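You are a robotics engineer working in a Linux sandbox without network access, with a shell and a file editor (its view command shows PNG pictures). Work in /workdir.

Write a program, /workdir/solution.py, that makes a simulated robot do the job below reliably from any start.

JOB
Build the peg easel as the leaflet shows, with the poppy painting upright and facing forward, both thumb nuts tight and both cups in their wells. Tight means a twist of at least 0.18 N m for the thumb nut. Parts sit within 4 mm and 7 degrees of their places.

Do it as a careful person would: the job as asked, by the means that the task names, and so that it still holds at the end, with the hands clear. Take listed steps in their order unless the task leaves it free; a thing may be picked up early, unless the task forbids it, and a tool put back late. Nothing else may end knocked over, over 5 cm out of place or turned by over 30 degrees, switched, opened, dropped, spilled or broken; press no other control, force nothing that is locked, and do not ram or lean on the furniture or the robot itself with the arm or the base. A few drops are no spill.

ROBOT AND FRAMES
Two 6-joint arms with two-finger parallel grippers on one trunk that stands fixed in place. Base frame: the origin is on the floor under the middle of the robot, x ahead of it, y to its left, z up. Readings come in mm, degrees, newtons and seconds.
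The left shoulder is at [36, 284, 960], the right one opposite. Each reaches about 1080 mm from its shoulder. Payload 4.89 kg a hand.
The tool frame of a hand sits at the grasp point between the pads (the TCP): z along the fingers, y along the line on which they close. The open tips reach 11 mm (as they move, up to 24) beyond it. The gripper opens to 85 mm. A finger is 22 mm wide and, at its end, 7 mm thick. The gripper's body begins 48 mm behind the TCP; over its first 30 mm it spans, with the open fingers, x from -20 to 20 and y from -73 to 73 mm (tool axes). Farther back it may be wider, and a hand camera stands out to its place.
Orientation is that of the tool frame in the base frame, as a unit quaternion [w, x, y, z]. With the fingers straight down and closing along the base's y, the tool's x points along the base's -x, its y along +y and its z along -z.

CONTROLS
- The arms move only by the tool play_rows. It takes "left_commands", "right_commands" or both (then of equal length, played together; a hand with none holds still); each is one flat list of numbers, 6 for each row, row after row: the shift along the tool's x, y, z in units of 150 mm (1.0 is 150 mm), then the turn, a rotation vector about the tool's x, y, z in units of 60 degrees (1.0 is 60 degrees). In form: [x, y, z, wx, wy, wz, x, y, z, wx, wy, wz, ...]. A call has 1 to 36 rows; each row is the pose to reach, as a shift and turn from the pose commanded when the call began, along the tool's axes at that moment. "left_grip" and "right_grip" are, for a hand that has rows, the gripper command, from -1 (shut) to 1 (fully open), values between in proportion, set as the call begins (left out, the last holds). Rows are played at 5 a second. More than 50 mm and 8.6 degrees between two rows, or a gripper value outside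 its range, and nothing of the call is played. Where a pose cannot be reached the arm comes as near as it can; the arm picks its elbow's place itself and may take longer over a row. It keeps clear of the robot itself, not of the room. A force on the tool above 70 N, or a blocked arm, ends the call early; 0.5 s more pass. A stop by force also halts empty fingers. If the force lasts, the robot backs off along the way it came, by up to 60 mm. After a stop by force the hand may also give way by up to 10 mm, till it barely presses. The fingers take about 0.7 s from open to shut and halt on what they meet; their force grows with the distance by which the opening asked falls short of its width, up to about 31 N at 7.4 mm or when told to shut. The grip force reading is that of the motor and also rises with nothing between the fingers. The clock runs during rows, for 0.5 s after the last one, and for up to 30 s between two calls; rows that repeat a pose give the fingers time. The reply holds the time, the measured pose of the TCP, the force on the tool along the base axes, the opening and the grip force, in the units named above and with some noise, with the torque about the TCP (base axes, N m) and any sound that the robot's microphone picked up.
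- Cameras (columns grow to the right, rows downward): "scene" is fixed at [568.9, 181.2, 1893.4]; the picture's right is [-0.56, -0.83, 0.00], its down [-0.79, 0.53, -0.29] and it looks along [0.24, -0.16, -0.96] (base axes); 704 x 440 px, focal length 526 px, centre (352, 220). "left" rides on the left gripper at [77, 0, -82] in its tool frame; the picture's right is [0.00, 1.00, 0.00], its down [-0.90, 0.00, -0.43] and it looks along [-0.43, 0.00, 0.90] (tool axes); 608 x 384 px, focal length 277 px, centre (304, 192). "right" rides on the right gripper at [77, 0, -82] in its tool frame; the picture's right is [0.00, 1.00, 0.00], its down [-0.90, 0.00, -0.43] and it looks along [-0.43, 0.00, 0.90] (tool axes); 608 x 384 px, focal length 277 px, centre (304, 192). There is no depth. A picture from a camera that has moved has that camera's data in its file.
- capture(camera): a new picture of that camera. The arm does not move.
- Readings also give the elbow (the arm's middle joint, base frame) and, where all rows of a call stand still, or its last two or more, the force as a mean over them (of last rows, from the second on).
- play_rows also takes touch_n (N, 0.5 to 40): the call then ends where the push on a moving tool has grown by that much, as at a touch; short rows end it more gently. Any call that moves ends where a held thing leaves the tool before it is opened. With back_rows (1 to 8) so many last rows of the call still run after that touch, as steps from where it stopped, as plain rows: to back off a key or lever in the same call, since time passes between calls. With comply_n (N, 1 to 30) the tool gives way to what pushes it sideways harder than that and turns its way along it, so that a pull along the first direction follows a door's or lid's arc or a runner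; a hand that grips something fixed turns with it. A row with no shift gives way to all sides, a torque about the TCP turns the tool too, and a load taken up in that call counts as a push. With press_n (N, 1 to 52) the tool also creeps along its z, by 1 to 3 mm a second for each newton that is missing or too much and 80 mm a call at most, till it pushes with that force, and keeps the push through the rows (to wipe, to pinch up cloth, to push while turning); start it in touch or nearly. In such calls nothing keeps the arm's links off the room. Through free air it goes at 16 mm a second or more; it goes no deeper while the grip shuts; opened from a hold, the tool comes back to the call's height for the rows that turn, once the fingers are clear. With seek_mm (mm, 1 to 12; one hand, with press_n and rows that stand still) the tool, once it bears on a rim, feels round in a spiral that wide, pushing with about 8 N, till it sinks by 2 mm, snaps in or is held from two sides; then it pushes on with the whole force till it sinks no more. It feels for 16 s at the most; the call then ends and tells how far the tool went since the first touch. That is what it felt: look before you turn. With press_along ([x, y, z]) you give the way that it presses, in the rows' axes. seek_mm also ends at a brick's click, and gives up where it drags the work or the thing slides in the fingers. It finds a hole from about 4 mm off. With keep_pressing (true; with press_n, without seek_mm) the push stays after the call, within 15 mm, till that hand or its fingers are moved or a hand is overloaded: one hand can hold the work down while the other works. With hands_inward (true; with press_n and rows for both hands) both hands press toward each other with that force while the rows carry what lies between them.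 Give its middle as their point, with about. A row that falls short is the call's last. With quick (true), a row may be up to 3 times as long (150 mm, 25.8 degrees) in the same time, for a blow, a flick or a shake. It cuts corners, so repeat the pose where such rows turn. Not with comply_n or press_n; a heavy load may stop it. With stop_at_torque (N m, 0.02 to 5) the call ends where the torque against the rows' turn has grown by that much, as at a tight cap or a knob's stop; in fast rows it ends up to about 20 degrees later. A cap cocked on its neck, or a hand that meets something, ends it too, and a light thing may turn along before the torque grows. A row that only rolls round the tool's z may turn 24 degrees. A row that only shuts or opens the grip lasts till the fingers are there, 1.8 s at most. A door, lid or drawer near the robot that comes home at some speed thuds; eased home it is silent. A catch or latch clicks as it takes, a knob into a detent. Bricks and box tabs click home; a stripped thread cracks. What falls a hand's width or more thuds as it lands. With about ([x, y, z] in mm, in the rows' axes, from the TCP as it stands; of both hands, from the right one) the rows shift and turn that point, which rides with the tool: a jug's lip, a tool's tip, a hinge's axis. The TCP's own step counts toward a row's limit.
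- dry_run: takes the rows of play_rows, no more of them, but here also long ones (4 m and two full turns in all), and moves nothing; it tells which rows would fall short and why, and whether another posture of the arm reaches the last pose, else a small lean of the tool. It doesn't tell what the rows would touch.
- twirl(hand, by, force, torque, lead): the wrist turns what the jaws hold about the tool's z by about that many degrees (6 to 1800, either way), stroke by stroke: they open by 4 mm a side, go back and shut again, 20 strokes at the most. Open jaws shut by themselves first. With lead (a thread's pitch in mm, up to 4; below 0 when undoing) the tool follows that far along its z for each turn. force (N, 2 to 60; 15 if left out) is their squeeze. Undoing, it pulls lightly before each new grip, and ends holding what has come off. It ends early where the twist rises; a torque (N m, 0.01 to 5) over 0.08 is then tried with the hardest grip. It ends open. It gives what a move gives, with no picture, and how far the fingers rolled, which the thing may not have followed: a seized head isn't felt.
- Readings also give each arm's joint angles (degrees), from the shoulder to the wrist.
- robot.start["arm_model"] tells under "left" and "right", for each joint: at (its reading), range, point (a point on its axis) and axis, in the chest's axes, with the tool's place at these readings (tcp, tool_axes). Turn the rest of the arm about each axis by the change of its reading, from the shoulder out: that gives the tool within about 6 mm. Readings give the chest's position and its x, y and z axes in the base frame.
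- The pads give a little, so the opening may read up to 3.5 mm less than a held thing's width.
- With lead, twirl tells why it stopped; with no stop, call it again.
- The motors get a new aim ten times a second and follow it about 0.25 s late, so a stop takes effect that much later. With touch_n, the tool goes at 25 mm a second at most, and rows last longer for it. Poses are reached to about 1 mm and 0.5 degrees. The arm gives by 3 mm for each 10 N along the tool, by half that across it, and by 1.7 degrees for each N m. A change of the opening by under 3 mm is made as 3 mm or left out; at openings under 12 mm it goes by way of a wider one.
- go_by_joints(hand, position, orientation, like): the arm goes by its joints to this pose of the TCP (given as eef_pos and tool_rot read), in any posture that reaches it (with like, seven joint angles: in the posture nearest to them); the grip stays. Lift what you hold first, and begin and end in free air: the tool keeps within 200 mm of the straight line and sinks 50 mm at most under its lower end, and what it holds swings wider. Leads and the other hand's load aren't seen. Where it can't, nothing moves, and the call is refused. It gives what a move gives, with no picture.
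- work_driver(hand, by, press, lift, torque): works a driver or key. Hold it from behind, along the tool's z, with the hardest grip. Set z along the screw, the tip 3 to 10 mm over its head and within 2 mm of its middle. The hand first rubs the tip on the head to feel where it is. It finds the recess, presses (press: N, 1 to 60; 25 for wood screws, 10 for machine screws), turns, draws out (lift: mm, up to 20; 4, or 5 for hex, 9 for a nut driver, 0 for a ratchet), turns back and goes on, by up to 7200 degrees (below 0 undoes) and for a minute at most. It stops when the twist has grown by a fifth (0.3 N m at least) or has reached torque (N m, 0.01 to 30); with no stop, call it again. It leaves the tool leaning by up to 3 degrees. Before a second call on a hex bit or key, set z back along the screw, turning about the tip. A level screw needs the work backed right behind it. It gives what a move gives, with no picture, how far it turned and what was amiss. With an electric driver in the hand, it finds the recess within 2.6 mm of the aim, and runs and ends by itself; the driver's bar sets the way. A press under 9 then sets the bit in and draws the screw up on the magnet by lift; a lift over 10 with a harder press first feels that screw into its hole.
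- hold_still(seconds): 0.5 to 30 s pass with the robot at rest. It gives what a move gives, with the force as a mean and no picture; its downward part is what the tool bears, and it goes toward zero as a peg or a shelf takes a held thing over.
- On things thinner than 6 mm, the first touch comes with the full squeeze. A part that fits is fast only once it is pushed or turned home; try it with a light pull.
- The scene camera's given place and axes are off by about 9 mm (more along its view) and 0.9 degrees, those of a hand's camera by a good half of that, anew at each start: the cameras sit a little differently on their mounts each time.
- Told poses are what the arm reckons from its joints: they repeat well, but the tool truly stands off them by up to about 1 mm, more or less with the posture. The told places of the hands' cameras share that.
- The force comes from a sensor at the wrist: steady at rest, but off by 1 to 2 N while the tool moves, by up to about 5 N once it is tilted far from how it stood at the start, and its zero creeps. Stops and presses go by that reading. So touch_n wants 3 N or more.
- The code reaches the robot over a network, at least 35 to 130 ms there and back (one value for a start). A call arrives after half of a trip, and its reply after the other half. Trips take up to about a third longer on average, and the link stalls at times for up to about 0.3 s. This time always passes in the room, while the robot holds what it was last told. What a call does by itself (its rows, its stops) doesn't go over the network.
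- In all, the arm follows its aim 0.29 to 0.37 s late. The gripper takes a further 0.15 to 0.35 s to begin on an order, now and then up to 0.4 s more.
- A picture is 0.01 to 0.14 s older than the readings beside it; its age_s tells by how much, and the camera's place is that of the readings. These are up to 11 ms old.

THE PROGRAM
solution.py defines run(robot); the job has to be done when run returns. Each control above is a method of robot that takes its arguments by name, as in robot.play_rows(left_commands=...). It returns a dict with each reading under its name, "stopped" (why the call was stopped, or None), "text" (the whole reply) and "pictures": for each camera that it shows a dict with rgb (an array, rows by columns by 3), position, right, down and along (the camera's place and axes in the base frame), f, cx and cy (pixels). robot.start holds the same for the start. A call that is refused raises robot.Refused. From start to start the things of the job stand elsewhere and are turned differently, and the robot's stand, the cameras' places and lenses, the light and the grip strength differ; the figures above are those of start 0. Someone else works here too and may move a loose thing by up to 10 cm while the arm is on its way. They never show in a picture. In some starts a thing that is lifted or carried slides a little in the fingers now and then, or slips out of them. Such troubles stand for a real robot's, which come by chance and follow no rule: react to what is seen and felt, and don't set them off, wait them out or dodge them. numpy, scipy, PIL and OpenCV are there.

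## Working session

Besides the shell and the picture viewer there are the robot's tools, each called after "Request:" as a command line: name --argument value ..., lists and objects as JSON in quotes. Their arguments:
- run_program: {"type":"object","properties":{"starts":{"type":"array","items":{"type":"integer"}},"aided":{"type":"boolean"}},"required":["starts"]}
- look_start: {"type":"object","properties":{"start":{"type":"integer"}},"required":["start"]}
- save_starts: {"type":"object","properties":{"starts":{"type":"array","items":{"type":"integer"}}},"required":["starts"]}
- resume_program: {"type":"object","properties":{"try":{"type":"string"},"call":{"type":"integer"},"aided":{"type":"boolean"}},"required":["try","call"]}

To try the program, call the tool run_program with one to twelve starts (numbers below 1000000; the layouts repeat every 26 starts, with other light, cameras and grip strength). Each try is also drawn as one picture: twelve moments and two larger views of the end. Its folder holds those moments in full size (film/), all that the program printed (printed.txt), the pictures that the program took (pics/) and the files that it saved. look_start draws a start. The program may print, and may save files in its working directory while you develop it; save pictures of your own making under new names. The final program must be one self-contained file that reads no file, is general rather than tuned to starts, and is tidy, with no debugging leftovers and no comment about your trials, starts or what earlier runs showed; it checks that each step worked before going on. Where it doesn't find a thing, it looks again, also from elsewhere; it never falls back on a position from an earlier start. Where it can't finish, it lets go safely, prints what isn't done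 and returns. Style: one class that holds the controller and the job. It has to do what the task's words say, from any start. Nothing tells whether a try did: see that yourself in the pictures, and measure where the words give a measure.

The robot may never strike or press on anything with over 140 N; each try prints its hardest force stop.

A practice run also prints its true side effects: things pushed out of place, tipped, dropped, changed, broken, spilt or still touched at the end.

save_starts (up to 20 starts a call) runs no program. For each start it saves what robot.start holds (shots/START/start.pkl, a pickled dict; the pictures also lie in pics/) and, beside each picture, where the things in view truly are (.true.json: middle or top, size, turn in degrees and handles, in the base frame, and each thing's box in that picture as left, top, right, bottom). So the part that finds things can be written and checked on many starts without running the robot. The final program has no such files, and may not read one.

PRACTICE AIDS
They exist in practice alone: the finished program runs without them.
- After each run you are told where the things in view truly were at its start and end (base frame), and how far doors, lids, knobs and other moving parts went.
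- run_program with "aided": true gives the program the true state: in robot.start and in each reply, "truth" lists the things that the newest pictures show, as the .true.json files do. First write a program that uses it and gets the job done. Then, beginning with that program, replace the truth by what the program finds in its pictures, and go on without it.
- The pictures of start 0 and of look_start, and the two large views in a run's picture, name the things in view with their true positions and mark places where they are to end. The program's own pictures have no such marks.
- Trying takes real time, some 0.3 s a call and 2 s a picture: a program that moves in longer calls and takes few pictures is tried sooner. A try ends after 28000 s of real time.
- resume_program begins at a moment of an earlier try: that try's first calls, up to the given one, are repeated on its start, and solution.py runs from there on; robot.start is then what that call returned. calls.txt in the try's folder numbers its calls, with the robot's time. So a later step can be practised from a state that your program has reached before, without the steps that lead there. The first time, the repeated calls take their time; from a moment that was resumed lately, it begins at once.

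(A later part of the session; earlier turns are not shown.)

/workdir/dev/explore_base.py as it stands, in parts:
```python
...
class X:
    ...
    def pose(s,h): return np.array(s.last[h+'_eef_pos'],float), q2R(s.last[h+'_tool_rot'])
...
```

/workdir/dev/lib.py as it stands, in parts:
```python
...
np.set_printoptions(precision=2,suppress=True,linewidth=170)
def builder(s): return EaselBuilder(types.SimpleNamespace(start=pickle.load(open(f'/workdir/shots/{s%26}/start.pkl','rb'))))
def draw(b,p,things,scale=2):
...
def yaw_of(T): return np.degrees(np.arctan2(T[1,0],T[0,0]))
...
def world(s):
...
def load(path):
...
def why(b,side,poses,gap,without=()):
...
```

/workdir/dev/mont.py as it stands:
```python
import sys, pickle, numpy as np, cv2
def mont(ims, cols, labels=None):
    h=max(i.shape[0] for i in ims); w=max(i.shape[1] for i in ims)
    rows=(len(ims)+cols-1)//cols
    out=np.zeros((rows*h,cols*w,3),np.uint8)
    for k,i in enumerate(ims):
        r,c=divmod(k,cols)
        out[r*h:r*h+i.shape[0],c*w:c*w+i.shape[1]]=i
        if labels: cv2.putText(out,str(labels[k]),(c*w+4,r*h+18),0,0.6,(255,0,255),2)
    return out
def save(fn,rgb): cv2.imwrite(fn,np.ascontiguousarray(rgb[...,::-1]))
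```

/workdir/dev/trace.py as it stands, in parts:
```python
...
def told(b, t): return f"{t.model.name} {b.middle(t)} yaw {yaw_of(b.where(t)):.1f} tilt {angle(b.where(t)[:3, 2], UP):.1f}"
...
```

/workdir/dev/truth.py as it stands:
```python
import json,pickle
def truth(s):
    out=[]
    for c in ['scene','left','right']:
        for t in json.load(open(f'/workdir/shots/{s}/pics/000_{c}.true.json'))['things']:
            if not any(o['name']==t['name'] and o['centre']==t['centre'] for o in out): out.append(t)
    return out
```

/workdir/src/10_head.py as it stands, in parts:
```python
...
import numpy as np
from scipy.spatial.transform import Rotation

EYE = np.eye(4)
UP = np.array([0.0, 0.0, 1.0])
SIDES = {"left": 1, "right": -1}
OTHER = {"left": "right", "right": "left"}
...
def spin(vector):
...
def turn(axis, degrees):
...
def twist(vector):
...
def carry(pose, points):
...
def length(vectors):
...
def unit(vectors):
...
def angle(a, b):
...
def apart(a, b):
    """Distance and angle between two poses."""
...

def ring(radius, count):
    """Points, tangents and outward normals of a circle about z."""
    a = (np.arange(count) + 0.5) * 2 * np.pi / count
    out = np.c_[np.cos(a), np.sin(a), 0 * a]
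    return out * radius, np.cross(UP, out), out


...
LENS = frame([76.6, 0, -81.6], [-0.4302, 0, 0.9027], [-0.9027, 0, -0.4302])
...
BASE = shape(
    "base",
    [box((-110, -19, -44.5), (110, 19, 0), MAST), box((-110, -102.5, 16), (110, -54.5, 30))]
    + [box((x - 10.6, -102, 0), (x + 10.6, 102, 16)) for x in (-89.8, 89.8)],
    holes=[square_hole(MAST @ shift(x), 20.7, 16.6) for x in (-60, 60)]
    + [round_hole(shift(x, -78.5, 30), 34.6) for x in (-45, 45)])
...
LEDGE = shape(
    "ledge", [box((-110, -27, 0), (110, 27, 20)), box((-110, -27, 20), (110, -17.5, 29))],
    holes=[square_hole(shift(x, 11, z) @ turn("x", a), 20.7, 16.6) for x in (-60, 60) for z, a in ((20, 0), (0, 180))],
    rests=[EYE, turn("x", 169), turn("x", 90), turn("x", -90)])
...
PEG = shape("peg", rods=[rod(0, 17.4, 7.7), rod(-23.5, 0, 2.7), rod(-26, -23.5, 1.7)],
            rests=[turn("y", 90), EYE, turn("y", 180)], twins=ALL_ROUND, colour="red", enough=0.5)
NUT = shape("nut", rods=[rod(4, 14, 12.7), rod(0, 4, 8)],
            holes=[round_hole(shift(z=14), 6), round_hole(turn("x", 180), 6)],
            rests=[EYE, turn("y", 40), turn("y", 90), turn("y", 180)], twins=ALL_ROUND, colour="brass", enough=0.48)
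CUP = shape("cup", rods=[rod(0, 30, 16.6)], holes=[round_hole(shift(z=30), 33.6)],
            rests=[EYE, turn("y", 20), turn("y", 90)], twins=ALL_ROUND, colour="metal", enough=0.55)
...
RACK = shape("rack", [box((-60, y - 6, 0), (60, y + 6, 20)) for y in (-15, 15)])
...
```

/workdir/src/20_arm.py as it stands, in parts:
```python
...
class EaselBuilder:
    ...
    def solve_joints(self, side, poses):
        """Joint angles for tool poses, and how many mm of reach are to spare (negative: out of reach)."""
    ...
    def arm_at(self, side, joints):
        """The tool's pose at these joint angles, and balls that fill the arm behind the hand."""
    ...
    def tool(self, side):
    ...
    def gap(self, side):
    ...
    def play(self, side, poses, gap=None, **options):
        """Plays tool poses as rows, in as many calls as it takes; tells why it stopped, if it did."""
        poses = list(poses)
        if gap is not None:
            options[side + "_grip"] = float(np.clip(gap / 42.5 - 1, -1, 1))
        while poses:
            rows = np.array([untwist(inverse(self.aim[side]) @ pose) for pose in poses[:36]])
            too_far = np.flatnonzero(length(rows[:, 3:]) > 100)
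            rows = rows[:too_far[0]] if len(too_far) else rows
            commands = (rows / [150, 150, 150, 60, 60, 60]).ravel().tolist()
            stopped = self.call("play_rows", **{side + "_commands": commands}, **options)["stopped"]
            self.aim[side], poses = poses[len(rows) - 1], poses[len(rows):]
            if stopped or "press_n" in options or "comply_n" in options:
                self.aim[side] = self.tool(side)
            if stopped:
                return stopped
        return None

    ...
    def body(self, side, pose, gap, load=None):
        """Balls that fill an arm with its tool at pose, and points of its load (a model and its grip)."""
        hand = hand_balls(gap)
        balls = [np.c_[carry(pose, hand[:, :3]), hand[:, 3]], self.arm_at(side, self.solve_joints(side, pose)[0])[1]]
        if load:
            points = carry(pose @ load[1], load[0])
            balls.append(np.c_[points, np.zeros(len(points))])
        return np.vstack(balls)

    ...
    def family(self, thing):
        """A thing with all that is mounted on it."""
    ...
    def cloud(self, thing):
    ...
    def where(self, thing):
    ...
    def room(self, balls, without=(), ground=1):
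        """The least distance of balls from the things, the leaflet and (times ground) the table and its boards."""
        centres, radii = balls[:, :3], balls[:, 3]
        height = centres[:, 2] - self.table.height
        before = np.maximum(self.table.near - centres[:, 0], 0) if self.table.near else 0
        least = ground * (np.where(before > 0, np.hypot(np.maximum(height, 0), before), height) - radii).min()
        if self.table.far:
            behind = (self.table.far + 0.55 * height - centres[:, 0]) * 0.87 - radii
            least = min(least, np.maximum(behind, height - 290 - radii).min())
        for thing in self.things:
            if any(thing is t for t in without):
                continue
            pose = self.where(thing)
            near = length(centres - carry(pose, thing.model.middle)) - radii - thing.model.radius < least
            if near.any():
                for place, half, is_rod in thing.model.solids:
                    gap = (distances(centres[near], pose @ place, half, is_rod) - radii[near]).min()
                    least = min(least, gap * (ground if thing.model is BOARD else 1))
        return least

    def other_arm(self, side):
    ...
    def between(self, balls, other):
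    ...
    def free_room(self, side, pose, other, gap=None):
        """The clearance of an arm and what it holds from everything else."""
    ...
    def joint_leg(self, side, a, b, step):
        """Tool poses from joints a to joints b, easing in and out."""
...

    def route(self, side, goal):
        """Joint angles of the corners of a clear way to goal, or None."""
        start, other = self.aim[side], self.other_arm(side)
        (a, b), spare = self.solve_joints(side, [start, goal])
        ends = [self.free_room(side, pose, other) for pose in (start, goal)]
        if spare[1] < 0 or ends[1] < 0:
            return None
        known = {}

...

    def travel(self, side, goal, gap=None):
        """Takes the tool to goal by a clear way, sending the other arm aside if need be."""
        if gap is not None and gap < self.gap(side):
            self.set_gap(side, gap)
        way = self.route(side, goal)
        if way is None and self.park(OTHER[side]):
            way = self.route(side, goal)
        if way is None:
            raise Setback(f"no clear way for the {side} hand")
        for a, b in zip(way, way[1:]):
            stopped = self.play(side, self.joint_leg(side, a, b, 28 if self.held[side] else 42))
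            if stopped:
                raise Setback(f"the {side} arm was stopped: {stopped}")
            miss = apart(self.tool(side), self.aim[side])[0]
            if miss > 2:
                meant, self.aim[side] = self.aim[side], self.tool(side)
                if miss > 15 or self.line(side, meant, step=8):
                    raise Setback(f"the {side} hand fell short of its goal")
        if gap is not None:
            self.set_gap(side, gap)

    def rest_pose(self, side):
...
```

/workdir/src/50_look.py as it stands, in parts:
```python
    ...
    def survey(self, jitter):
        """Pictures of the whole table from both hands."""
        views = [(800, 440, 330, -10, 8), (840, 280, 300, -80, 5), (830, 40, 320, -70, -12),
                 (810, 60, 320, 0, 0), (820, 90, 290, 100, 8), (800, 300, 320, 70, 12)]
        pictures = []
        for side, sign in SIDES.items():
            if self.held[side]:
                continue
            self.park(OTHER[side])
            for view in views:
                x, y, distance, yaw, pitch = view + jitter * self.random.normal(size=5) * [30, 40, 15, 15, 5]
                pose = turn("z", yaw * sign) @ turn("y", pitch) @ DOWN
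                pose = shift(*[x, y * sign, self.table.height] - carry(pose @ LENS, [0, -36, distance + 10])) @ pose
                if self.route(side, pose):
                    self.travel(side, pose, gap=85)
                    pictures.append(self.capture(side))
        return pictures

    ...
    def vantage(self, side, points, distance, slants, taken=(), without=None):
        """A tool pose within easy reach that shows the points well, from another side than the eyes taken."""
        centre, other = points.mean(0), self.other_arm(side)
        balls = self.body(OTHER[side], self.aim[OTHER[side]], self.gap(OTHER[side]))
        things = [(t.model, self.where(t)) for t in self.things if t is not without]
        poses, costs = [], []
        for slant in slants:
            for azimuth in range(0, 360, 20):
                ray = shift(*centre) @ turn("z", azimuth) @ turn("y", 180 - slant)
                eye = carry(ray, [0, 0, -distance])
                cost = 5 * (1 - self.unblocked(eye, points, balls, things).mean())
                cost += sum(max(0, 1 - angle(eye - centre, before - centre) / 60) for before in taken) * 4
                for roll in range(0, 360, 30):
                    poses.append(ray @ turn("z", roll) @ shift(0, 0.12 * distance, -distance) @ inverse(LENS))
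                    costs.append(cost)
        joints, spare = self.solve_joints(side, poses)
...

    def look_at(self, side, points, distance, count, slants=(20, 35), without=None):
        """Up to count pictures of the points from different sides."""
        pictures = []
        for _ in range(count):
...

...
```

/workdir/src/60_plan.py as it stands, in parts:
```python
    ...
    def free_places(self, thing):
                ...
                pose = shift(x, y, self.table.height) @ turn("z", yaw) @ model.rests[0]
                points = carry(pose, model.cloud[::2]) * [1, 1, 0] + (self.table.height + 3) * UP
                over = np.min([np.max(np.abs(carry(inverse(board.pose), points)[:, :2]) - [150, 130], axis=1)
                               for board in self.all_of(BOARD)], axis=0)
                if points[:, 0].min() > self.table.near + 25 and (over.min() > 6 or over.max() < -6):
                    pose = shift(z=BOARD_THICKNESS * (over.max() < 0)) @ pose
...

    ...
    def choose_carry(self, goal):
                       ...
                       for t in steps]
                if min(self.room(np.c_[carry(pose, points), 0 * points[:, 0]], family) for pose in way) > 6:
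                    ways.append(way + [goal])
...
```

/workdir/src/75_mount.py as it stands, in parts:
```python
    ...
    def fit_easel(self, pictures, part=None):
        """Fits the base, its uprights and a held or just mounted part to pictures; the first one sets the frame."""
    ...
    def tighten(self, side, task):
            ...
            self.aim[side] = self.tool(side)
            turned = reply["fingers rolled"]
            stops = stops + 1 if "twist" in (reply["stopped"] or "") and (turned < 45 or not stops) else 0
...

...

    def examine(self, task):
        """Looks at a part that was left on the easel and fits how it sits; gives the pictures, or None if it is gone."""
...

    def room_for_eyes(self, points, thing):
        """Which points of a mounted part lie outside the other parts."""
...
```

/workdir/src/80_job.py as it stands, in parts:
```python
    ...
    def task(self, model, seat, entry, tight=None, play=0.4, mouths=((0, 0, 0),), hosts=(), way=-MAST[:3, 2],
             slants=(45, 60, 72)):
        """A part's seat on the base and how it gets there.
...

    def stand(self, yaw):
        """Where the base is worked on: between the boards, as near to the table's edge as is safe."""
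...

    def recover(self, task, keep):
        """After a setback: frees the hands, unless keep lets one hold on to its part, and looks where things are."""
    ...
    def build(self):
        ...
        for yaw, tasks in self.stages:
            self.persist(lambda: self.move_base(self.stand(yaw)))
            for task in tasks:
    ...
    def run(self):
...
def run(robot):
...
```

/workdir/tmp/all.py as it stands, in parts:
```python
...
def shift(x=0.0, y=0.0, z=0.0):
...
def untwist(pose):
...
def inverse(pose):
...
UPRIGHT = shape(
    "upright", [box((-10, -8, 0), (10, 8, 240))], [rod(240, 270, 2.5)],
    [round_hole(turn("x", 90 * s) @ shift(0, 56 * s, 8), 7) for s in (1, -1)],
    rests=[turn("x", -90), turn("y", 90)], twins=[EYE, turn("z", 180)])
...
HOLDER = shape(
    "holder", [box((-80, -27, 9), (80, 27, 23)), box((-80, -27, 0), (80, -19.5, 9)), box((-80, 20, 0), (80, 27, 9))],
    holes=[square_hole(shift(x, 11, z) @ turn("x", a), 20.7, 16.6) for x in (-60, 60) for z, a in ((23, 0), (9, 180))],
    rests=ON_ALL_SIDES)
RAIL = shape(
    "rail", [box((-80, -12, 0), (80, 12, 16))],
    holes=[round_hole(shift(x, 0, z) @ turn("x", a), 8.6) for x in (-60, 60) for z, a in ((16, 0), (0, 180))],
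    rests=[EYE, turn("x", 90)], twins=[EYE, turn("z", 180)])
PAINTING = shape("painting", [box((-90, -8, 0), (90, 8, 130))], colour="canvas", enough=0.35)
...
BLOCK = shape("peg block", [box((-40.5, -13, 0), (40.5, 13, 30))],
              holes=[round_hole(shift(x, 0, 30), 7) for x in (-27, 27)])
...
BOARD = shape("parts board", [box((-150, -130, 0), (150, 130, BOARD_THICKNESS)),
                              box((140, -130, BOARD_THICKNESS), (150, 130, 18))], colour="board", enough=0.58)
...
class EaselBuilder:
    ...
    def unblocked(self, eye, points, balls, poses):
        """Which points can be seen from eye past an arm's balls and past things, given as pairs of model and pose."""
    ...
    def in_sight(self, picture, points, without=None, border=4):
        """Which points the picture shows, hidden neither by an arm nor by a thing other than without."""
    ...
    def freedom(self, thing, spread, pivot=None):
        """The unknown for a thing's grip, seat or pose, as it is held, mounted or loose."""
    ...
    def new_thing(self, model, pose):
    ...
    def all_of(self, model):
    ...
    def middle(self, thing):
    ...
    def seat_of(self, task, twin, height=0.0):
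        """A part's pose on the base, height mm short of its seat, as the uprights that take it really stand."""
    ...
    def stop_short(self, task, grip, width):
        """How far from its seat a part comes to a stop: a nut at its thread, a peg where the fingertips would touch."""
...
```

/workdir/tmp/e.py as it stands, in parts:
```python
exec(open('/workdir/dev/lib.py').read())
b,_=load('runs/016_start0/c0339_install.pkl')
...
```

```bash
cd /workdir; python3 - <<'E'
exec(open('dev/lib.py').read())
for s in range(26):
    T=truth(s)
    g=lambda n:[t for t in T if n in t['name']]
    f=lambda t:f"{int(t['centre'][0])},{int(t['centre'][1])},{int(t['centre'][2])-740}/{int(t['yaw'])}/{t['tilt']}"
    print(s,len(T),'U',*map(f,g('easel upright')),'P',*map(f,g('peg')),'N',*map(f,g('nut')),'C',*map(f,g('cup')),'H',*map(f,g('holder')),'R',*map(f,g('rail')))
b,_=load('runs/016_start0/c0055_stock.pkl')
for t in b.things: print(t.model.name,b.middle(t),yaw_of(t.pose).round(1))
for s in (1,4,6,7,9,12):
    b=world(s); B=[t for t in b.all_of(BOARD)]; L=max(B,key=lambda t:t.pose[1,3]); R=min(B,key=lambda t:t.pose[1,3])
    print(s,[ (t.model.name[:3],untwist(inverse(L.pose)@t.pose@shift(*t.model.middle))[[0,1,5]].round().tolist()) for t in b.things if t.model in (BLOCK,RAIL,UPRIGHT)], [ (t.model.name[:3],untwist(inverse(R.pose)@t.pose@shift(*t.model.middle))[[0,1,5]].round().tolist()) for t in b.things if t.model in (PAINTING,HOLDER)])
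E
```

```text
0 15 U 863,205,14/-90/90 863,149,14/-90/90 P 776,379,22/1/0 819,416,8/96/90 N 947,404,7/102/0 882,384,7/45/3 C 703,284,19/102/21 699,-348,19/149/19 H 904,-294,17/-1/0 R 900,265,14/0/0
1 14 U 813,105,14/-90/90 813,49,14/-90/90 P 651,220,9/39/92 872,261,14/-94/90 N 826,219,13/-23/0 782,289,7/50/0 C 654,153,20/104/24 658,-351,20/-83/24 H 856,-397,17/-4/0 R 850,165,14/0/0
2 15 U 813,105,14/-90/90 813,49,14/-90/90 P 750,224,14/-59/90 846,296,8/56/90 N 902,291,7/155/0 745,273,13/-178/0 C 679,160,21/-126/0 653,-292,19/-169/21 H 855,-406,17/0/0 R 804,176,14/-178/0
3 15 U 814,203,14/-90/90 814,147,14/-90/90 P 763,372,14/10/90 749,292,14/-66/90 N 831,372,13/113/0 717,353,13/19/0 C 690,263,21/8/0 678,-322,21/93/0 H 855,-306,17/0/0 R 867,270,14/13/0
4 15 U 871,252,14/-84/90 878,196,14/-84/90 P 741,453,8/112/90 769,326,14/6/90 N 840,411,13/-64/0 722,374,13/92/0 C 702,326,19/-77/21 698,-335,18/-55/15 H 905,-256,17/0/0 R 919,325,14/179/0
5 14 U 813,155,14/-90/90 813,99,14/-90/90 P 886,337,22/-130/0 658,239,9/-51/92 N 764,343,7/46/0 694,314,13/165/0 C 736,234,21/75/0 672,-380,21/176/0 H 812,-365,17/14/0 R 850,215,14/0/0
6 15 U 813,205,14/-90/90 813,149,14/-90/90 P 659,354,9/-79/93 890,393,22/146/0 N 803,390,13/1/90 790,313,13/-125/0 C 648,286,18/81/15 709,-340,21/134/0 H 855,-306,17/0/0 R 850,265,14/0/0
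7 13 U 863,305,14/-90/90 863,249,14/-90/90 P 737,428,14/-151/90 940,481,22/79/0 N 735,480,11/173/49 841,412,13/-47/0 C 766,382,21/77/0 794,-187,21/-126/0 H 912,-199,17/0/0 R 900,365,14/0/0
8 15 U 816,106,14/-84/90 821,50,14/-84/90 P 853,240,32/-84/0 802,224,14/-97/90 N 813,282,11/143/48 754,266,13/178/0 C 702,160,21/-84/0 657,-403,21/-136/0 H 836,-392,17/3/0 R 847,169,14/6/0
9 15 U 813,155,14/-90/90 813,99,14/-90/90 P 896,334,22/-146/0 893,247,14/-87/90 N 823,253,13/-112/0 843,341,7/-82/0 C 705,220,21/-90/0 683,-320,21/179/0 H 836,-342,17/-1/0 R 650,272,12/82/11
10 14 U 863,205,14/-90/90 863,149,14/-90/90 P 824,331,14/-88/90 883,391,22/128/0 N 968,384,7/-79/3 760,382,10/139/30 C 713,259,21/-78/0 721,-272,21/81/0 H 906,-287,17/2/0 R 900,265,14/0/0
11 13 U 813,205,14/-90/90 813,149,14/-90/90 P 870,305,14/-79/90 845,368,14/-111/90 N 702,327,13/-106/0 915,383,10/-51/27 C 690,269,21/-143/0 692,-294,21/56/0 H 835,-298,17/6/0 R 850,265,14/0/0
12 14 U 926,102,14/-87/90 929,46,14/-87/90 P 920,219,14/-106/90 780,203,14/103/90 N 797,261,13/3/0 927,279,10/69/42 C 815,162,21/-87/0 784,-401,21/95/0 H 920,-397,17/-1/0 R 960,164,14/3/0
13 15 U 813,305,14/-90/90 813,249,14/-90/90 P 732,390,14/-36/90 710,473,14/-17/90 N 820,429,13/-176/0 858,491,7/138/0 C 649,430,19/38/16 661,-168,21/-178/0 H 847,-205,17/-1/0 R 850,365,14/0/0
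14 13 U 863,205,14/-90/90 863,149,14/-90/90 P 751,393,22/-162/0 797,391,22/-82/0 N 905,385,7/151/3 968,380,11/90/50 C 779,271,21/105/0 799,-326,21/-92/0 H 715,-173,15/93/7 R 900,265,14/0/0
15 15 U 813,105,14/-90/90 813,49,14/-90/90 P 761,366,8/89/90 877,283,22/-165/0 N 797,283,7/-31/4 712,294,7/57/0 C 653,212,19/34/21 668,-422,19/-154/18 H 874,-401,17/-3/0 R 850,165,14/0/0
16 14 U 913,105,14/-90/90 913,49,14/-90/90 P 764,290,22/-35/0 889,287,22/15/0 N 809,222,13/-52/0 952,293,7/-143/0 C 805,170,21/-90/0 765,-309,19/117/21 H 971,-391,17/3/0 R 950,165,14/0/0
17 15 U 813,155,14/-90/90 813,99,14/-90/90 P 686,268,14/-18/90 771,278,14/-131/90 N 679,339,7/-85/0 865,340,7/-43/0 C 705,220,21/-90/0 685,-361,21/-54/0 H 809,-340,17/3/0 R 850,215,14/0/0
18 13 U 913,105,14/-90/90 913,49,14/-90/90 P 771,232,14/118/90 926,210,14/174/90 N 787,290,7/28/0 850,237,13/79/0 C 764,165,21/94/0 802,-384,21/-114/0 H 955,-406,17/0/0 R 950,165,14/0/0
19 15 U 863,205,14/-90/90 863,149,14/-90/90 P 719,312,14/68/90 950,374,14/-13/90 N 873,308,13/-81/0 754,383,7/119/4 C 701,252,19/-58/18 704,-225,18/159/15 H 824,-300,17/-177/0 R 897,256,14/176/0
20 14 U 813,255,14/-90/90 813,199,14/-90/90 P 775,439,22/178/0 843,362,14/33/90 N 728,432,10/-176/30 915,455,7/34/0 C 695,327,21/-64/0 650,-325,19/133/17 H 855,-256,17/0/0 R 850,315,14/0/0
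21 14 U 870,253,14/-90/90 869,197,14/-90/90 P 976,414,14/-107/90 855,419,14/80/90 N 917,354,13/-80/0 778,357,13/108/0 C 705,341,18/23/15 704,-317,19/-32/18 H 907,-239,17/1/0 R 907,312,14/0/0
22 15 U 813,155,14/-90/90 813,99,14/-90/90 P 779,334,22/174/0 905,249,16/-172/96 N 800,264,13/-52/0 854,344,7/162/0 C 652,260,19/14/20 661,-366,21/100/0 H 842,-347,17/3/0 R 850,215,14/0/0
23 15 U 813,305,14/-90/90 813,249,14/-90/90 P 797,482,22/-36/0 737,486,22/52/0 N 889,397,13/-51/0 809,392,13/8/0 C 676,370,21/-21/0 652,-298,19/146/20 H 841,-232,17/5/0 R 845,346,14/-1/0
24 15 U 863,205,14/-90/90 863,149,14/-90/90 P 732,317,14/84/90 851,301,14/-122/90 N 906,381,10/111/45 798,390,7/82/0 C 755,270,21/-90/0 746,-327,21/-73/0 H 904,-300,17/-1/0 R 900,265,14/0/0
25 15 U 813,205,14/-90/90 813,149,14/-90/90 P 843,303,14/38/90 752,304,14/-22/90 N 713,395,7/-164/0 655,321,11/-98/48 C 705,270,21/-90/0 721,-333,21/-97/0 H 862,-304,17/-3/0 R 850,265,14/0/0
base [813.25 -13.58 769.82] 0.2
parts board [ 859.9  -290.85  747.98] -1.3
parts board [860.31 245.29 748.13] 0.1
ledge [ 861.67 -201.63  760.32] -1.3
holder [ 904.73 -292.48  756.9 ] -1.4
painting [ 857.51 -385.85  810.45] 178.7
upright [863.35 205.06 754.37] -89.9
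upright [863.28 149.36 754.33] -89.9
rail [900.13 265.2  754.28] 0.1
cup [702.73 283.84 759.14] 3.6
cup [ 699.1  -347.21  758.8 ] -4.4
nut [881.59 383.07 747.68] 1.0
nut [946.92 404.2  746.49] -15.7
peg [819.63 415.42 748.22] 104.7
peg [776.42 379.02 763.06] 16.9
peg block [940.13 335.12 761.29] 0.2
rack [ 857.48 -385.67  755.45] 178.7
1 [('upr', [3.0, -96.0, -69.0]), ('upr', [3.0, -40.0, -70.0]), ('rai', [40.0, 20.0, -180.0]), ('peg', [80.0, 90.0, 0.0])] [('hol', [45.0, -1.0, 0.0]), ('pai', [1.0, -98.0, 0.0])]
4 [('upr', [3.0, -96.0, -69.0]), ('upr', [3.0, -40.0, -69.0]), ('rai', [59.0, 27.0, -7.0]), ('peg', [80.0, 90.0, -0.0])] [('hol', [45.0, -1.0, -0.0]), ('pai', [0.0, -95.0, -180.0])]
6 [('upr', [3.0, -96.0, -70.0]), ('upr', [3.0, -40.0, -69.0]), ('rai', [40.0, 20.0, 0.0]), ('peg', [80.0, 90.0, -180.0])] [('hol', [45.0, -1.0, -0.0]), ('pai', [-0.0, -95.0, 180.0])]
7 [('upr', [3.0, -96.0, -69.0]), ('upr', [3.0, -40.0, -69.0]), ('rai', [40.0, 20.0, 0.0]), ('peg', [79.0, 90.0, -180.0])] [('hol', [45.0, -1.0, 0.0]), ('pai', [-0.0, -95.0, 180.0])]
9 [('upr', [2.0, -96.0, -69.0]), ('upr', [3.0, -40.0, -69.0]), ('rai', [-160.0, 77.0, 82.0]), ('peg', [80.0, 90.0, -0.0])] [('hol', [45.0, -1.0, -0.0]), ('pai', [-0.0, -95.0, 180.0])]
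12 [('upr', [3.0, -96.0, -69.0]), ('upr', [3.0, -40.0, -69.0]), ('rai', [40.0, 20.0, 0.0]), ('peg', [80.0, 90.0, -0.0])] [('hol', [-1.0, 5.0, -3.0]), ('pai', [0.0, -95.0, -0.0])]
```

```bash
cd /workdir; sed -n '158,180p' runs/016_start0/calls.txt | cut -c1-260; grep -h "commanded" runs/*/printed.txt | cut -c1-420 | sort | uniq | shuf -n 5 --random-source=solution.py; python3 -c "
import pickle; s=pickle.load(open('shots/0/start.pkl','rb')); print(s['arm_model']['left']['range']); print([k for k in s])"
```

```text
158 275.8 s play_rows
159 275.9 s capture
160 275.9 s capture
161 286.4 s play_rows
162 286.5 s capture
163 286.6 s capture
164 288.1 s play_rows
165 289.5 s play_rows
166 289.6 s capture
167 289.7 s capture
168 291.4 s play_rows
169 292.8 s play_rows
170 292.9 s capture
171 292.9 s capture
172 294.7 s play_rows
173 296.4 s play_rows
174 296.5 s capture
175 296.5 s capture
176 299.8 s play_rows
177 302.2 s play_rows
178 303.9 s play_rows
179 308.1 s play_rows
180 309.2 s play_rows
touch 50.9 stopped in row 11 (right hand): the force on the tool changed by as much as was asked; the commanded pose now lies on the row's line, as far along as the tool got [759.9, -520.2, 759.9] [-0.002, -0.001, 1.0, 0.001] F [0.2, -0.9, 1.2] [0.12, -0.01, 0.03] gap 54.1 0.0
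[83]     l  {'touch_n': 8} pos [782.  -83.7 833.5] F [2.  0.2 0.4] T [ 0.06  0.1  -0.06] gap 20.1 stopped in row 12 (left hand): the force on the tool changed by as much as was asked; the commanded pose now lies on the row's line, as far along as the tool got
down 82.1 stopped in row 7 (right hand): the force on the tool changed by as much as was asked; the commanded pose now lies on the row's line, as far along as the tool got [788.1, -24.9, 789.1] [-0.074, 0.703, 0.703, -0.074] F [-0.7, 0.6, -2.4] [-0.04, -0.31, 0.06] gap 38.0 31.0
touch 35.9 stopped in row 9 (right hand): the force on the tool changed by as much as was asked; the commanded pose now lies on the row's line, as far along as the tool got [760.5, -520.6, 763.6] [0.001, -0.001, 1.0, -0.002] F [-0.4, -0.6, 0.5] [0.11, -0.08, -0.01] gap 0.0 23.1
[43]     r  {'touch_n': 4} pos [701.3 -23.3 770.2] F [-0.4 -0.3 -1.8] T [ 0.06  0.22 -0.04] gap 47.9 stopped in row 5 (right hand): the force on the tool changed by as much as was asked; the commanded pose now lies on the row's line, as far along as the tool got
[[-170.0, 170.0], [-95.0, 112.0], [0.0, 0.0], [2.0, 164.0], [-66.0, 273.0], [-170.0, 170.0], [-175.0, 175.0]]
['stopped', 'text', 't', 'left_eef_pos', 'left_tool_rot', 'left_force', 'left_torque', 'left_finger_gap', 'left_gripper_force', 'left_joint angles', 'left_elbow', 'right_eef_pos', 'right_tool_rot', 'right_force', 'right_torque', 'right_finger_gap', 'right_gripper_force', 'right_joint angles', 'right_elbow', 'chest position', 'chest axes', 'pictures', 'arm_model']
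```

```bash
cd /workdir; cat > dev/fake.py <<'E'
# kinematic stand-in: no vision, no physics; checks row limits, reach and clearance of everything that is played
exec(open('/workdir/dev/lib.py').read())
def layout(s):
    T=truth(s%26); g=lambda n:[t for t in T if n in t['name'] and 'board' not in t['name']]
    at=lambda m,t,R: shift(*t['centre'])@turn('z',t['yaw'])@R@shift(*-m.middle)
    out=[(BASE,shift(*g('base')[0]['centre'][:2],740)@turn('z',g('base')[0]['yaw']))]
    u=max(g('easel upright'),key=lambda t:t['centre'][1]); L=shift(*u['centre'][:2],740)@turn('z',u['yaw']+90)@shift(-3,40)
    p=g('poppy')[0]; R=shift(*p['centre'][:2],740)@turn('z',p['yaw']+180)@shift(0,95)
    out+=[(BOARD,L),(BOARD,R),(BLOCK,L@shift(80,90,6)),(PAINTING,at(PAINTING,p,EYE)),(RACK,at(PAINTING,p,EYE))]
    out+=[(UPRIGHT,at(UPRIGHT,t,turn('x',-90))) for t in g('easel upright')]
    def edge_tilt(t):
        c=np.array(t['centre']); best=None
        for B in (L,R):
            q=carry(inverse(B),c)
            for k,h in ((0,150),(1,130)):
                d=abs(abs(q[k])-h)+max(abs(q[1-k])-280+h,0)
                if best is None or d<best[0]: best=(d,B[:3,k]*np.sign(q[k]))
        return spin(np.cross(UP,best[1])*t['tilt'])
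    for m,n in ((LEDGE,'ledge'),(HOLDER,'holder'),(RAIL,'rail'),(CUP,'cup')):
        out+=[(m,shift(*t['centre'])@edge_tilt(t)@turn('z',t['yaw'])@shift(*-m.middle)) for t in g(n)]
    out+=[(PEG,at(PEG,t,turn('x',t['tilt']))) for t in g('peg')]+[(NUT,at(NUT,t,turn('x',t['tilt']))) for t in g('nut')]
    x=(L[0,3]+R[0,3])/2
    return out,min((610,660,710),key=lambda n:abs(n+200-x)),x+170
class Fake(EaselBuilder):
    verbose=True
    def __init__(self,s):
        super().__init__(types.SimpleNamespace(start=pickle.load(open(f'/workdir/shots/{s%26}/start.pkl','rb'))))
        self.s=s; self.n=self.pics=self.rows=0; self.notes=[]; self.w=0; self.true_aim=dict(self.aim); self.t0=time.time(); self.target=None; self.off=0; self.hi=0
    def note(self,*a):
        self.notes.append(' '.join(map(str,a)))
        if self.verbose: print(f'  [{self.n} {time.time()-self.t0:.0f}s]',*a,flush=True)
    def take_stock(self):
        T,self.table.near,self.table.far=layout(self.s); self.things=[self.new_thing(m,p) for m,p in T]; self.base=self.things[0]
    def call(self,control,**a):
        self.n+=1; reply={'stopped':None}
        if control=='twirl':
            for t in self.all_of(NUT):
                if t.seat is not None: t.seat=t.meant
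            self.put(a['hand'],self.aim[a['hand']]@shift(z=0)); return {'stopped':'twist','fingers rolled':10}
        for side in SIDES:
            if side+'_commands' in a:
                rows=np.reshape(a[side+'_commands'],(-1,6))*[150,150,150,60,60,60]; poses=[self.true_aim[side]]+[self.true_aim[side]@twist(r) for r in rows]; self.rows+=len(rows)
                st=np.array([apart(p,q) for p,q in zip(poses,poses[1:])]).max(0)
                if st[0]>50 or st[1]>8.6: self.note('!ROW',st)
                j,sp=self.solve_joints(side,poses[1:])
                if sp.min()<-3: self.note('!REACH',side,sp.min().round(),j[np.argmin(sp)].round(),poses[-1][:3,3])
                if side+'_grip' in a: self.reading[side+'_finger_gap']=(a[side+'_grip']+1)*42.5 or self.w
                h=self.held[side]; other=self.other_arm(side); skip=[self.target]+(self.family(h) if h else [])
                for p in poses[1:]:
                    B=self.body(side,p,self.gap(side)); r=self.room(B,skip); o=self.between(self.body(side,p,self.gap(side),self.load(side)),other)
                    if r<-0.5 or o<0: self.note('!HIT',side,round(r,1),round(o,1),why(self,side,[p,p],self.gap(side),skip),sys._getframe(3).f_code.co_name); break
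                    if h:
                        c=carry(p@h.grip,h.model.middle); self.off+=c[0]<self.table.near+10; self.hi+=1
                self.put(side,poses[-1])
        for side,thing in self.held.items():
            if thing: thing.pose=self.tool(side)@thing.grip
        return reply
    def put(self,side,p):
        self.true_aim[side]=p; self.reading[side+'_eef_pos']=p[:3,3]; self.reading[side+'_tool_rot']=np.roll(Rotation.from_matrix(p[:3,:3]).as_quat(),1)
    def capture(self,side):
        self.n+=1; self.pics+=1; o=OTHER[side]
        return Record(side=side,rgb=np.zeros((384,608,3),np.uint8),f=277,gap=self.gap(side),layers={},centre=np.array([304,192.]),told=self.aim[side]@LENS,error=EYE,tools=dict(self.aim),other=self.body(o,self.aim[o],self.gap(o)))
    def fit(self,*a,**k): pass
    def likeness(self,*a): return .9
    def agreement(self,*a,**k): return .9,100
    def fit_seat(self,*a): return .9
    def grasp(self,t,plan,pics):
        self.w=plan.grasp.width; self.target=t
        self.note('grasp',plan.side,t.model.name,round(plan.cost,1),'open',plan.opening,'z',plan.grasp.pose[:3,2],'DETOUR'*hasattr(plan,'place'),len(pics)); super().grasp(t,plan,pics)
    def advance(self,side,task,height,force,step=3):
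        super().advance(side,task,max(height,self.stop_short(task,self.held[side].grip,self.held[side].width)),force,step)
    def watch(self,side,task,height,earlier=()):
        r=super().watch(side,task,height,earlier)
        if not r: self.note('?no watch',task.model.name,height)
        return r
    def observe(self,side,earlier=(),afresh=True):
        P=super().observe(side,earlier,afresh); task=self.now
        m=np.vstack([carry(self.held[side].pose,ring(15,8)[0]+q-2*UP) for q in task.mouths])
        self.seen.append([f"{self.in_sight(p,m).mean():.1f}@{length(p.told[:3,3]-m.mean(0)):.0f}" for p in P if p.side!=side]); return P
    def install(self,task):
        self.now=task; self.seen=[]; n,p,r=self.n,self.pics,self.rows; self.off=self.hi=0; super().install(task)
        self.note('done',task.model.name,'calls',self.n-n,'pics',self.pics-p,'rows',self.rows-r,'held',self.hi,'off',self.off,self.seen[1:2])
    def recover(self,*a,**k): self.note('!RECOVER'); super().recover(*a,**k)
    def move_base(self,*a): super().move_base(*a); self.note('base at',self.base.pose[:2,3],round(yaw_of(self.base.pose)),'near',self.table.near)
if __name__=='__main__':
    S=[int(a) for a in sys.argv[1:]]
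    for s in S:
        b=Fake(s); b.verbose=len(S)==1; print('start',s); b.run()
        print('  calls',b.n,'pics',b.pics,'rows',b.rows,f'{time.time()-b.t0:.0f}s',*['\n     '+n for n in b.notes if n[0] in '!?' or 'DETOUR' in n][:12],flush=True)
E
python3 - <<'E'
import re
p='/workdir/src/20_arm.py'; s=open(p).read()
a=s.index('    def route(self'); b=s.index('    def travel(self')
s=s[:a]+'''    def corners(self, side, start, goal):
        """Poses by way of which the tool might get round what stands between start and goal."""
        a, b = self.solve_joints(side, [start, goal])[0]
        poses = [shift(z=h) @ pose @ shift(z=-90) for pose in (start, goal) for h in (0, 80)]
        middles = [self.arm_at(side, a + (b - a) * t)[0] for t in (0.25, 0.5, 0.75)]
        rests = [self.rest_pose(side) @ turn("z", roll) for roll in (0, 90, -90)]
        for pose in [start, goal] + middles + rests:
            inward = unit((self.links[side].root - pose[:3, 3]) * [1, 1, 0])
            moves = (50, 0), (120, 0), (200, 0), (280, 0), (110, 70), (200, 70), (290, 70), (260, 160), (40, 150)
            poses += [shift(*h * UP + d * inward) @ pose for h, d in moves]
        return poses

    def route(self, side, goal):
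        """Joint angles of the corners of a clear way to goal, or None. A load stays low and over the table if it can."""
        start, other, thing = self.aim[side], self.other_arm(side), self.held[side]
        ends = [self.free_room(side, pose, other) for pose in (start, goal)]
        if self.solve_joints(side, goal)[1] < 0 or ends[1] < 0:
            return None

        def is_clear(pose):
            wanted = min(20, *(room - 1 + 0.15 * apart(pose, end)[0] for room, end in zip(ends, (start, goal))))
            return self.free_room(side, pose, other) >= wanted

        def is_open(a, b):
            poses = self.joint_leg(side, a, b, 22)
            return all(is_clear(poses[k]) for k in sorted(range(len(poses)), key=lambda k: -((k + 1) & -(k + 1))))

        joints = self.solve_joints(side, [start, goal])[0]
        if is_open(*joints):
            return joints
        poses = self.corners(side, start, goal)
        poses = [start, goal] + [p for p, spare in zip(poses, self.solve_joints(side, poses)[1]) if spare > 0 and is_clear(p)]
        joints = self.solve_joints(side, poses)[0]
        costs = length((joints[:, None] - joints) * [1, 1, 0.6, 0.4, 0.4, 0.3]) + 4
        if thing:
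            x, _, z = np.array([carry(pose @ thing.grip, thing.model.middle) for pose in poses]).T
            costs += np.clip(self.table.near + 50 - x, 0, 60) + 0.03 * (z - self.table.height)
        tried = set()
        while len(tried) < 150:
            before = dijkstra(costs, indices=0, return_predecessors=True)[1]
            if before[1] < 0:
                return None
            way = [1]
            while way[0]:
                way.insert(0, before[way[0]])
            for leg in [leg for leg in zip(way, way[1:]) if leg not in tried]:
                tried.add(leg)
                if not is_open(*joints[list(leg)]):
                    costs[leg] = np.inf
                    break
            else:
                return joints[way]
        return None

'''+s[b:]
open(p,'w').write(s)
p='/workdir/src/10_head.py'; s=open(p).read()
s=s.replace("from scipy.spatial.transform import Rotation","from scipy.sparse.csgraph import dijkstra\nfrom scipy.spatial.transform import Rotation")
open(p,'w').write(s)

p='/workdir/src/50_look.py'; s=open(p).read()
s=s.replace("                if self.route(side, pose):\n","                if self.route(side, pose) is not None:\n")
a=s.index('        poses, costs = [], []\n        for slant in slants'); b=s.index('    def look_at(')
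s=s[:a]+'''        rolls = np.array([turn("z", roll) for roll in range(0, 360, 30)])
        poses, costs = [], []
        for slant, azimuth in product({*slants, min(slants) - 15}, range(0, 360, 20)):
            ray = shift(*centre) @ turn("z", azimuth) @ turn("y", 180 - slant)
            alike = sum(max(0, 1 - angle(-ray[:3, 2], before - centre) / 60) for before in taken)
            for scale in (1, 1.25, 1.6):
                hid = 1 - self.unblocked(carry(ray, [0, 0, -scale * distance]), points, balls, things).mean()
                poses += list(ray @ rolls @ shift(0, 0.12 * scale * distance, -scale * distance) @ inverse(LENS))
                costs += [5 * hid + 4 * alike + 3 * (scale - 1) + 0.7 * (slant not in slants)] * len(rolls)
        joints, spare = self.solve_joints(side, poses)
        effort = length((joints - self.solve_joints(side, self.aim[side])[0]) * [1, 1, 0.6, 0.6, 0.6, 0.3])
        order = [k for k in np.argsort(costs + effort / 100) if spare[k] > 10]
        clear = (poses[k] for k in order if self.free_room(side, poses[k], other, 85) > 14)
        return next((pose for pose in islice(clear, 6) if self.route(side, pose) is not None), None)

'''+s[b:]
open(p,'w').write(s)

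p='/workdir/src/75_mount.py'; s=open(p).read()
a=s.index('    def examine(self'); b=s.index('    def room_for_eyes')
s=s[:a]+'''    def fit_seat(self, task, pictures):
        """Fits how a part sits on the easel, trying all heights at which it may have stuck; tells its likeness."""
        thing, tries = task.part, []
        self.fit_easel(pictures, thing)
        for height in [None, 0, 4, 8, 13, task.tight, task.entry]:
            if height is not None:
                thing.seat = self.seat_of(task, task.twin, height)
                self.fit(pictures, [self.freedom(thing, [2, 2, 3, 2, 2, 2])], (4, 3, 2, 1.5), slack=5)
            tries.append((self.likeness(pictures, thing), len(tries), thing.seat))
        likeness, _, thing.seat = max(tries)
        return likeness

    def examine(self, task):
        """Looks at a part that was left on the easel and fits how it sits; gives the pictures, or None if it is gone."""
        thing, pictures = task.part, []
        pose, start = self.where(thing), thing.seat
        points = carry(pose, thing.model.cloud[::2])
        points = points[self.room_for_eyes(points, thing)]
        for side in sorted(SIDES, key=lambda s: -SIDES[s] * (pose[1, 3] - self.base.pose[1, 3] + 1)):
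            pictures += self.look_at(side, points, 180 + 0.7 * thing.model.radius, 2, (35, 55, 70), thing)
            if pictures and self.fit_seat(task, pictures) > 0.85 * thing.model.enough:
                if self.agreement(pictures, self.base)[0] > 0.55:
                    return pictures
            thing.seat = start
        return None

'''+s[b:]
open(p,'w').write(s)

p='/workdir/src/80_job.py'; s=open(p).read()
a=s.index('    def stand(self'); b=s.index('    def recover')
s=s[:a]+'''    def stand(self, yaw, first):
        """Where the base is worked on: between the boards, near the table's edge and away from the first part needed."""
        middle = np.mean([board.pose[1, 3] for board in self.all_of(BOARD)])
        aside = 25 * np.sign(middle - self.middle(self.all_of(first)[0])[1])
        points, places = carry(inverse(self.base.pose), self.cloud(self.base)), []
        for x, y in product(range(0, 60, 10), range(-40, 41, 4)):
            pose = shift(self.table.near + 118 + x, middle + y, self.table.height) @ turn("z", yaw)
            room = self.room(np.c_[carry(pose, points), 0 * points[:, 0]], self.family(self.base), ground=0)
            places.append((2 * x + abs(y - aside) - 20 * min(room, 10), len(places), pose))
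        return min(places)[2]

'''+s[b:]
s=s.replace("self.move_base(self.stand(yaw))","self.move_base(self.stand(yaw, tasks[0].model))")
open(p,'w').write(s)
E
grep -n "ground" src/*.py
```

```text
src/20_arm.py:153:    def room(self, balls, without=(), ground=1):
src/20_arm.py:154:        """The least distance of balls from the things, the leaflet and (times ground) the table and its boards."""
src/20_arm.py:158:        least = ground * (np.where(before > 0, np.hypot(np.maximum(height, 0), before), height) - radii).min()
src/20_arm.py:170:                    least = min(least, gap * (ground if thing.model is BOARD else 1))
src/60_plan.py:13:            least = min(least, self.room(balls, without, ground=6))
src/60_plan.py:94:                    room = self.room(np.c_[points, 0 * points[:, 0]] + [0, 0, 4, 0], [thing], ground=10)
src/80_job.py:40:            room = self.room(np.c_[carry(pose, points), 0 * points[:, 0]], self.family(self.base), ground=0)
```

```bash
cd /workdir; python3 - <<'E'
def sub(p,a,b,n=1):
    p='/workdir/src/'+p; s=open(p).read(); assert a in s,(p,a); open(p,'w').write(s.replace(a,b) if n==0 else s.replace(a,b,n))
sub('20_arm.py','''            least = min(least, np.maximum(behind, height - 290 - radii).min())
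        for thing in self.things:''','''            least = min(least, np.maximum(behind, height - 290 - radii).min())
        return self.room_among(balls, without, least, ground)

    def room_among(self, balls, without, least=50.0, ground=1):
        """The least distance of balls from the things, if it is under least."""
        centres, radii = balls[:, :3], balls[:, 3]
        for thing in self.things:''')
sub('20_arm.py','''            points = carry(pose @ load[1], load[0])
            balls.append(np.c_[points, np.zeros(len(points))])
''','''            balls.append(dots(carry(pose @ load[1], load[0])))
''')
sub('10_head.py','def ring(radius','''def dots(points):
    """Points as balls: rows of centre and radius."""
    return np.c_[points, np.zeros(len(points))]


def ring(radius''')
sub('60_plan.py','self.room(np.c_[carry(pose, points), 0 * points[:, 0]], family)','self.room(dots(carry(pose, points)), family)')
sub('60_plan.py','''                    points = carry(pose, model.cloud[::2])
                    room = self.room(np.c_[points, 0 * points[:, 0]] + [0, 0, 4, 0], [thing], ground=10)
                    if room > 12:
                        places.append((length([x - self.table.near - 100, 0.3 * y]) / 10 - room, len(places), pose))''',
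'''                    room = self.room_among(dots(carry(pose, model.cloud[::2])), [thing] + self.all_of(BOARD), 35)
                    if room > 12:
                        remote = abs(x - self.table.near - 110) + 0.6 * abs(y - thing.pose[1, 3])
                        places.append((remote / 10 - room, len(places), pose))''')
sub('80_job.py','self.room(np.c_[carry(pose, points), 0 * points[:, 0]], self.family(self.base), ground=0)','self.room_among(dots(carry(pose, points)), self.family(self.base), 10)')
sub('80_job.py','20 * min(room, 10)','20 * room')
E
cat > dev/sub.py <<'E'
def sub(p,a,b,n=1):
    p='/workdir/src/'+p; s=open(p).read(); assert a in s,(p,a); open(p,'w').write(s.replace(a,b) if n==0 else s.replace(a,b,n))
def swap(p,start,end,new):
    p='/workdir/src/'+p; s=open(p).read(); a=s.index(start); b=s.index(end,a+1) if end else len(s); open(p,'w').write(s[:a]+new+s[b:])
E
export OMP_NUM_THREADS=1 OPENBLAS_NUM_THREADS=1; time python3 dev/fake.py 0 2>&1 | cut -c1-200
```

```text
start 0
  [6 1s] grasp right base 2.7 open 62 z [ 0.  0. -1.]  2
  [24 2s] base at [778.   -39.51] -90 near 660
  [29 3s] grasp left upright 2.0 open 34 z [ 0.    0.95 -0.31]  2
  [66 5s] done upright calls 42 pics 15 rows 207 held 68 off 0 [['0.6@191', '0.6@195']]
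  [72 7s] grasp left upright 2.0 open 34 z [ 0.    0.95 -0.31]  2
  [116 27s] done upright calls 50 pics 15 rows 277 held 67 off 0 [['0.8@242', '0.8@238']]
  [122 34s] grasp left peg 2.6 open 30 z [ 0.  0. -1.]  3
  [171 46s] !HIT left -0.7 57.2 (np.float64(-346.0), 'table', 0, array([-123.,  -20., -242.]), np.float64(52.0)) align
  [174 46s] !HIT left -2.1 55.9 (np.float64(-347.7), 'table', 1, array([-123.,  -20., -242.]), np.float64(52.0)) advance
  [177 46s] !HIT left -4.5 53.8 (np.float64(-350.7), 'table', 1, array([-123.,  -20., -242.]), np.float64(52.0)) withdraw
  [179 46s] !HIT left -1.4 57.3 (np.float64(-369.1), 'table', 0, array([-123.,  -20., -242.]), np.float64(52.0)) align
  [182 46s] !HIT left -2.0 57.6 (np.float64(-392.2), 'table', 0, array([-123.,  -20., -242.]), np.float64(52.0)) run_up
  [183 46s] !HIT left -2.0 57.6 (np.float64(-392.2), 'table', 0, array([-123.,  -20., -242.]), np.float64(52.0)) align
  [190 49s] !HIT left -6.6 35.7 (np.float64(-420.4), 'table', 0, array([-123.,  -20., -242.]), np.float64(52.0)) run_up
  [191 49s] !HIT left -6.6 35.7 (np.float64(-420.4), 'table', 0, array([-123.,  -20., -242.]), np.float64(52.0)) align
  [194 49s] !HIT left -13.2 29.9 (np.float64(-428.8), 'table', 1, array([-123.,  -19., -242.]), np.float64(52.0)) advance
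Setback: the peg does not go in.
  [196 49s] !RECOVER
Setback: the peg sits badly in the fingers.
  [202 51s] !RECOVER
Setback: there is no place to lay the peg.
  [202 53s] !RECOVER
Setback: the peg sits badly in the fingers.
  [208 55s] !RECOVER
Setback: there is no place to lay the peg.
  [208 57s] !RECOVER
Setback: the peg sits badly in the fingers.
  [213 58s] !RECOVER
Setback: there is no place to lay the peg.
Giving up: too many setbacks.
  [214 61s] !HIT left -5.3 33.3 (np.float64(-383.4), 'table', 1, array([-123.,  -20., -242.]), np.float64(52.0)) park
Not done: peg, peg, ledge, painting, holder, rail, nut, nut, cup, cup
  calls 219 pics 71 rows 1163 61s 
     !HIT left -0.7 57.2 (np.float64(-346.0), 'table', 0, array([-123.,  -20., -242.]), np.float64(52.0)) align 
     !HIT left -2.1 55.9 (np.float64(-347.7), 'table', 1, array([-123.,  -20., -242.]), np.float64(52.0)) advance 
     !HIT left -4.5 53.8 (np.float64(-350.7), 'table', 1, array([-123.,  -20., -242.]), np.float64(52.0)) withdraw 
     !HIT left -1.4 57.3 (np.float64(-369.1), 'table', 0, array([-123.,  -20., -242.]), np.float64(52.0)) align 
     !HIT left -2.0 57.6 (np.float64(-392.2), 'table', 0, array([-123.,  -20., -242.]), np.float64(52.0)) run_up 
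     !HIT left -2.0 57.6 (np.float64(-392.2), 'table', 0, array([-123.,  -20., -242.]), np.float64(52.0)) align 
     !HIT left -6.6 35.7 (np.float64(-420.4), 'table', 0, array([-123.,  -20., -242.]), np.float64(52.0)) run_up 
     !HIT left -6.6 35.7 (np.float64(-420.4), 'table', 0, array([-123.,  -20., -242.]), np.float64(52.0)) align 
     !HIT left -13.2 29.9 (np.float64(-428.8), 'table', 1, array([-123.,  -19., -242.]), np.float64(52.0)) advance 
     !RECOVER 
     !RECOVER 
     !RECOVER
real	1m2.006s
user	1m0.240s
sys	0m0.164s
```

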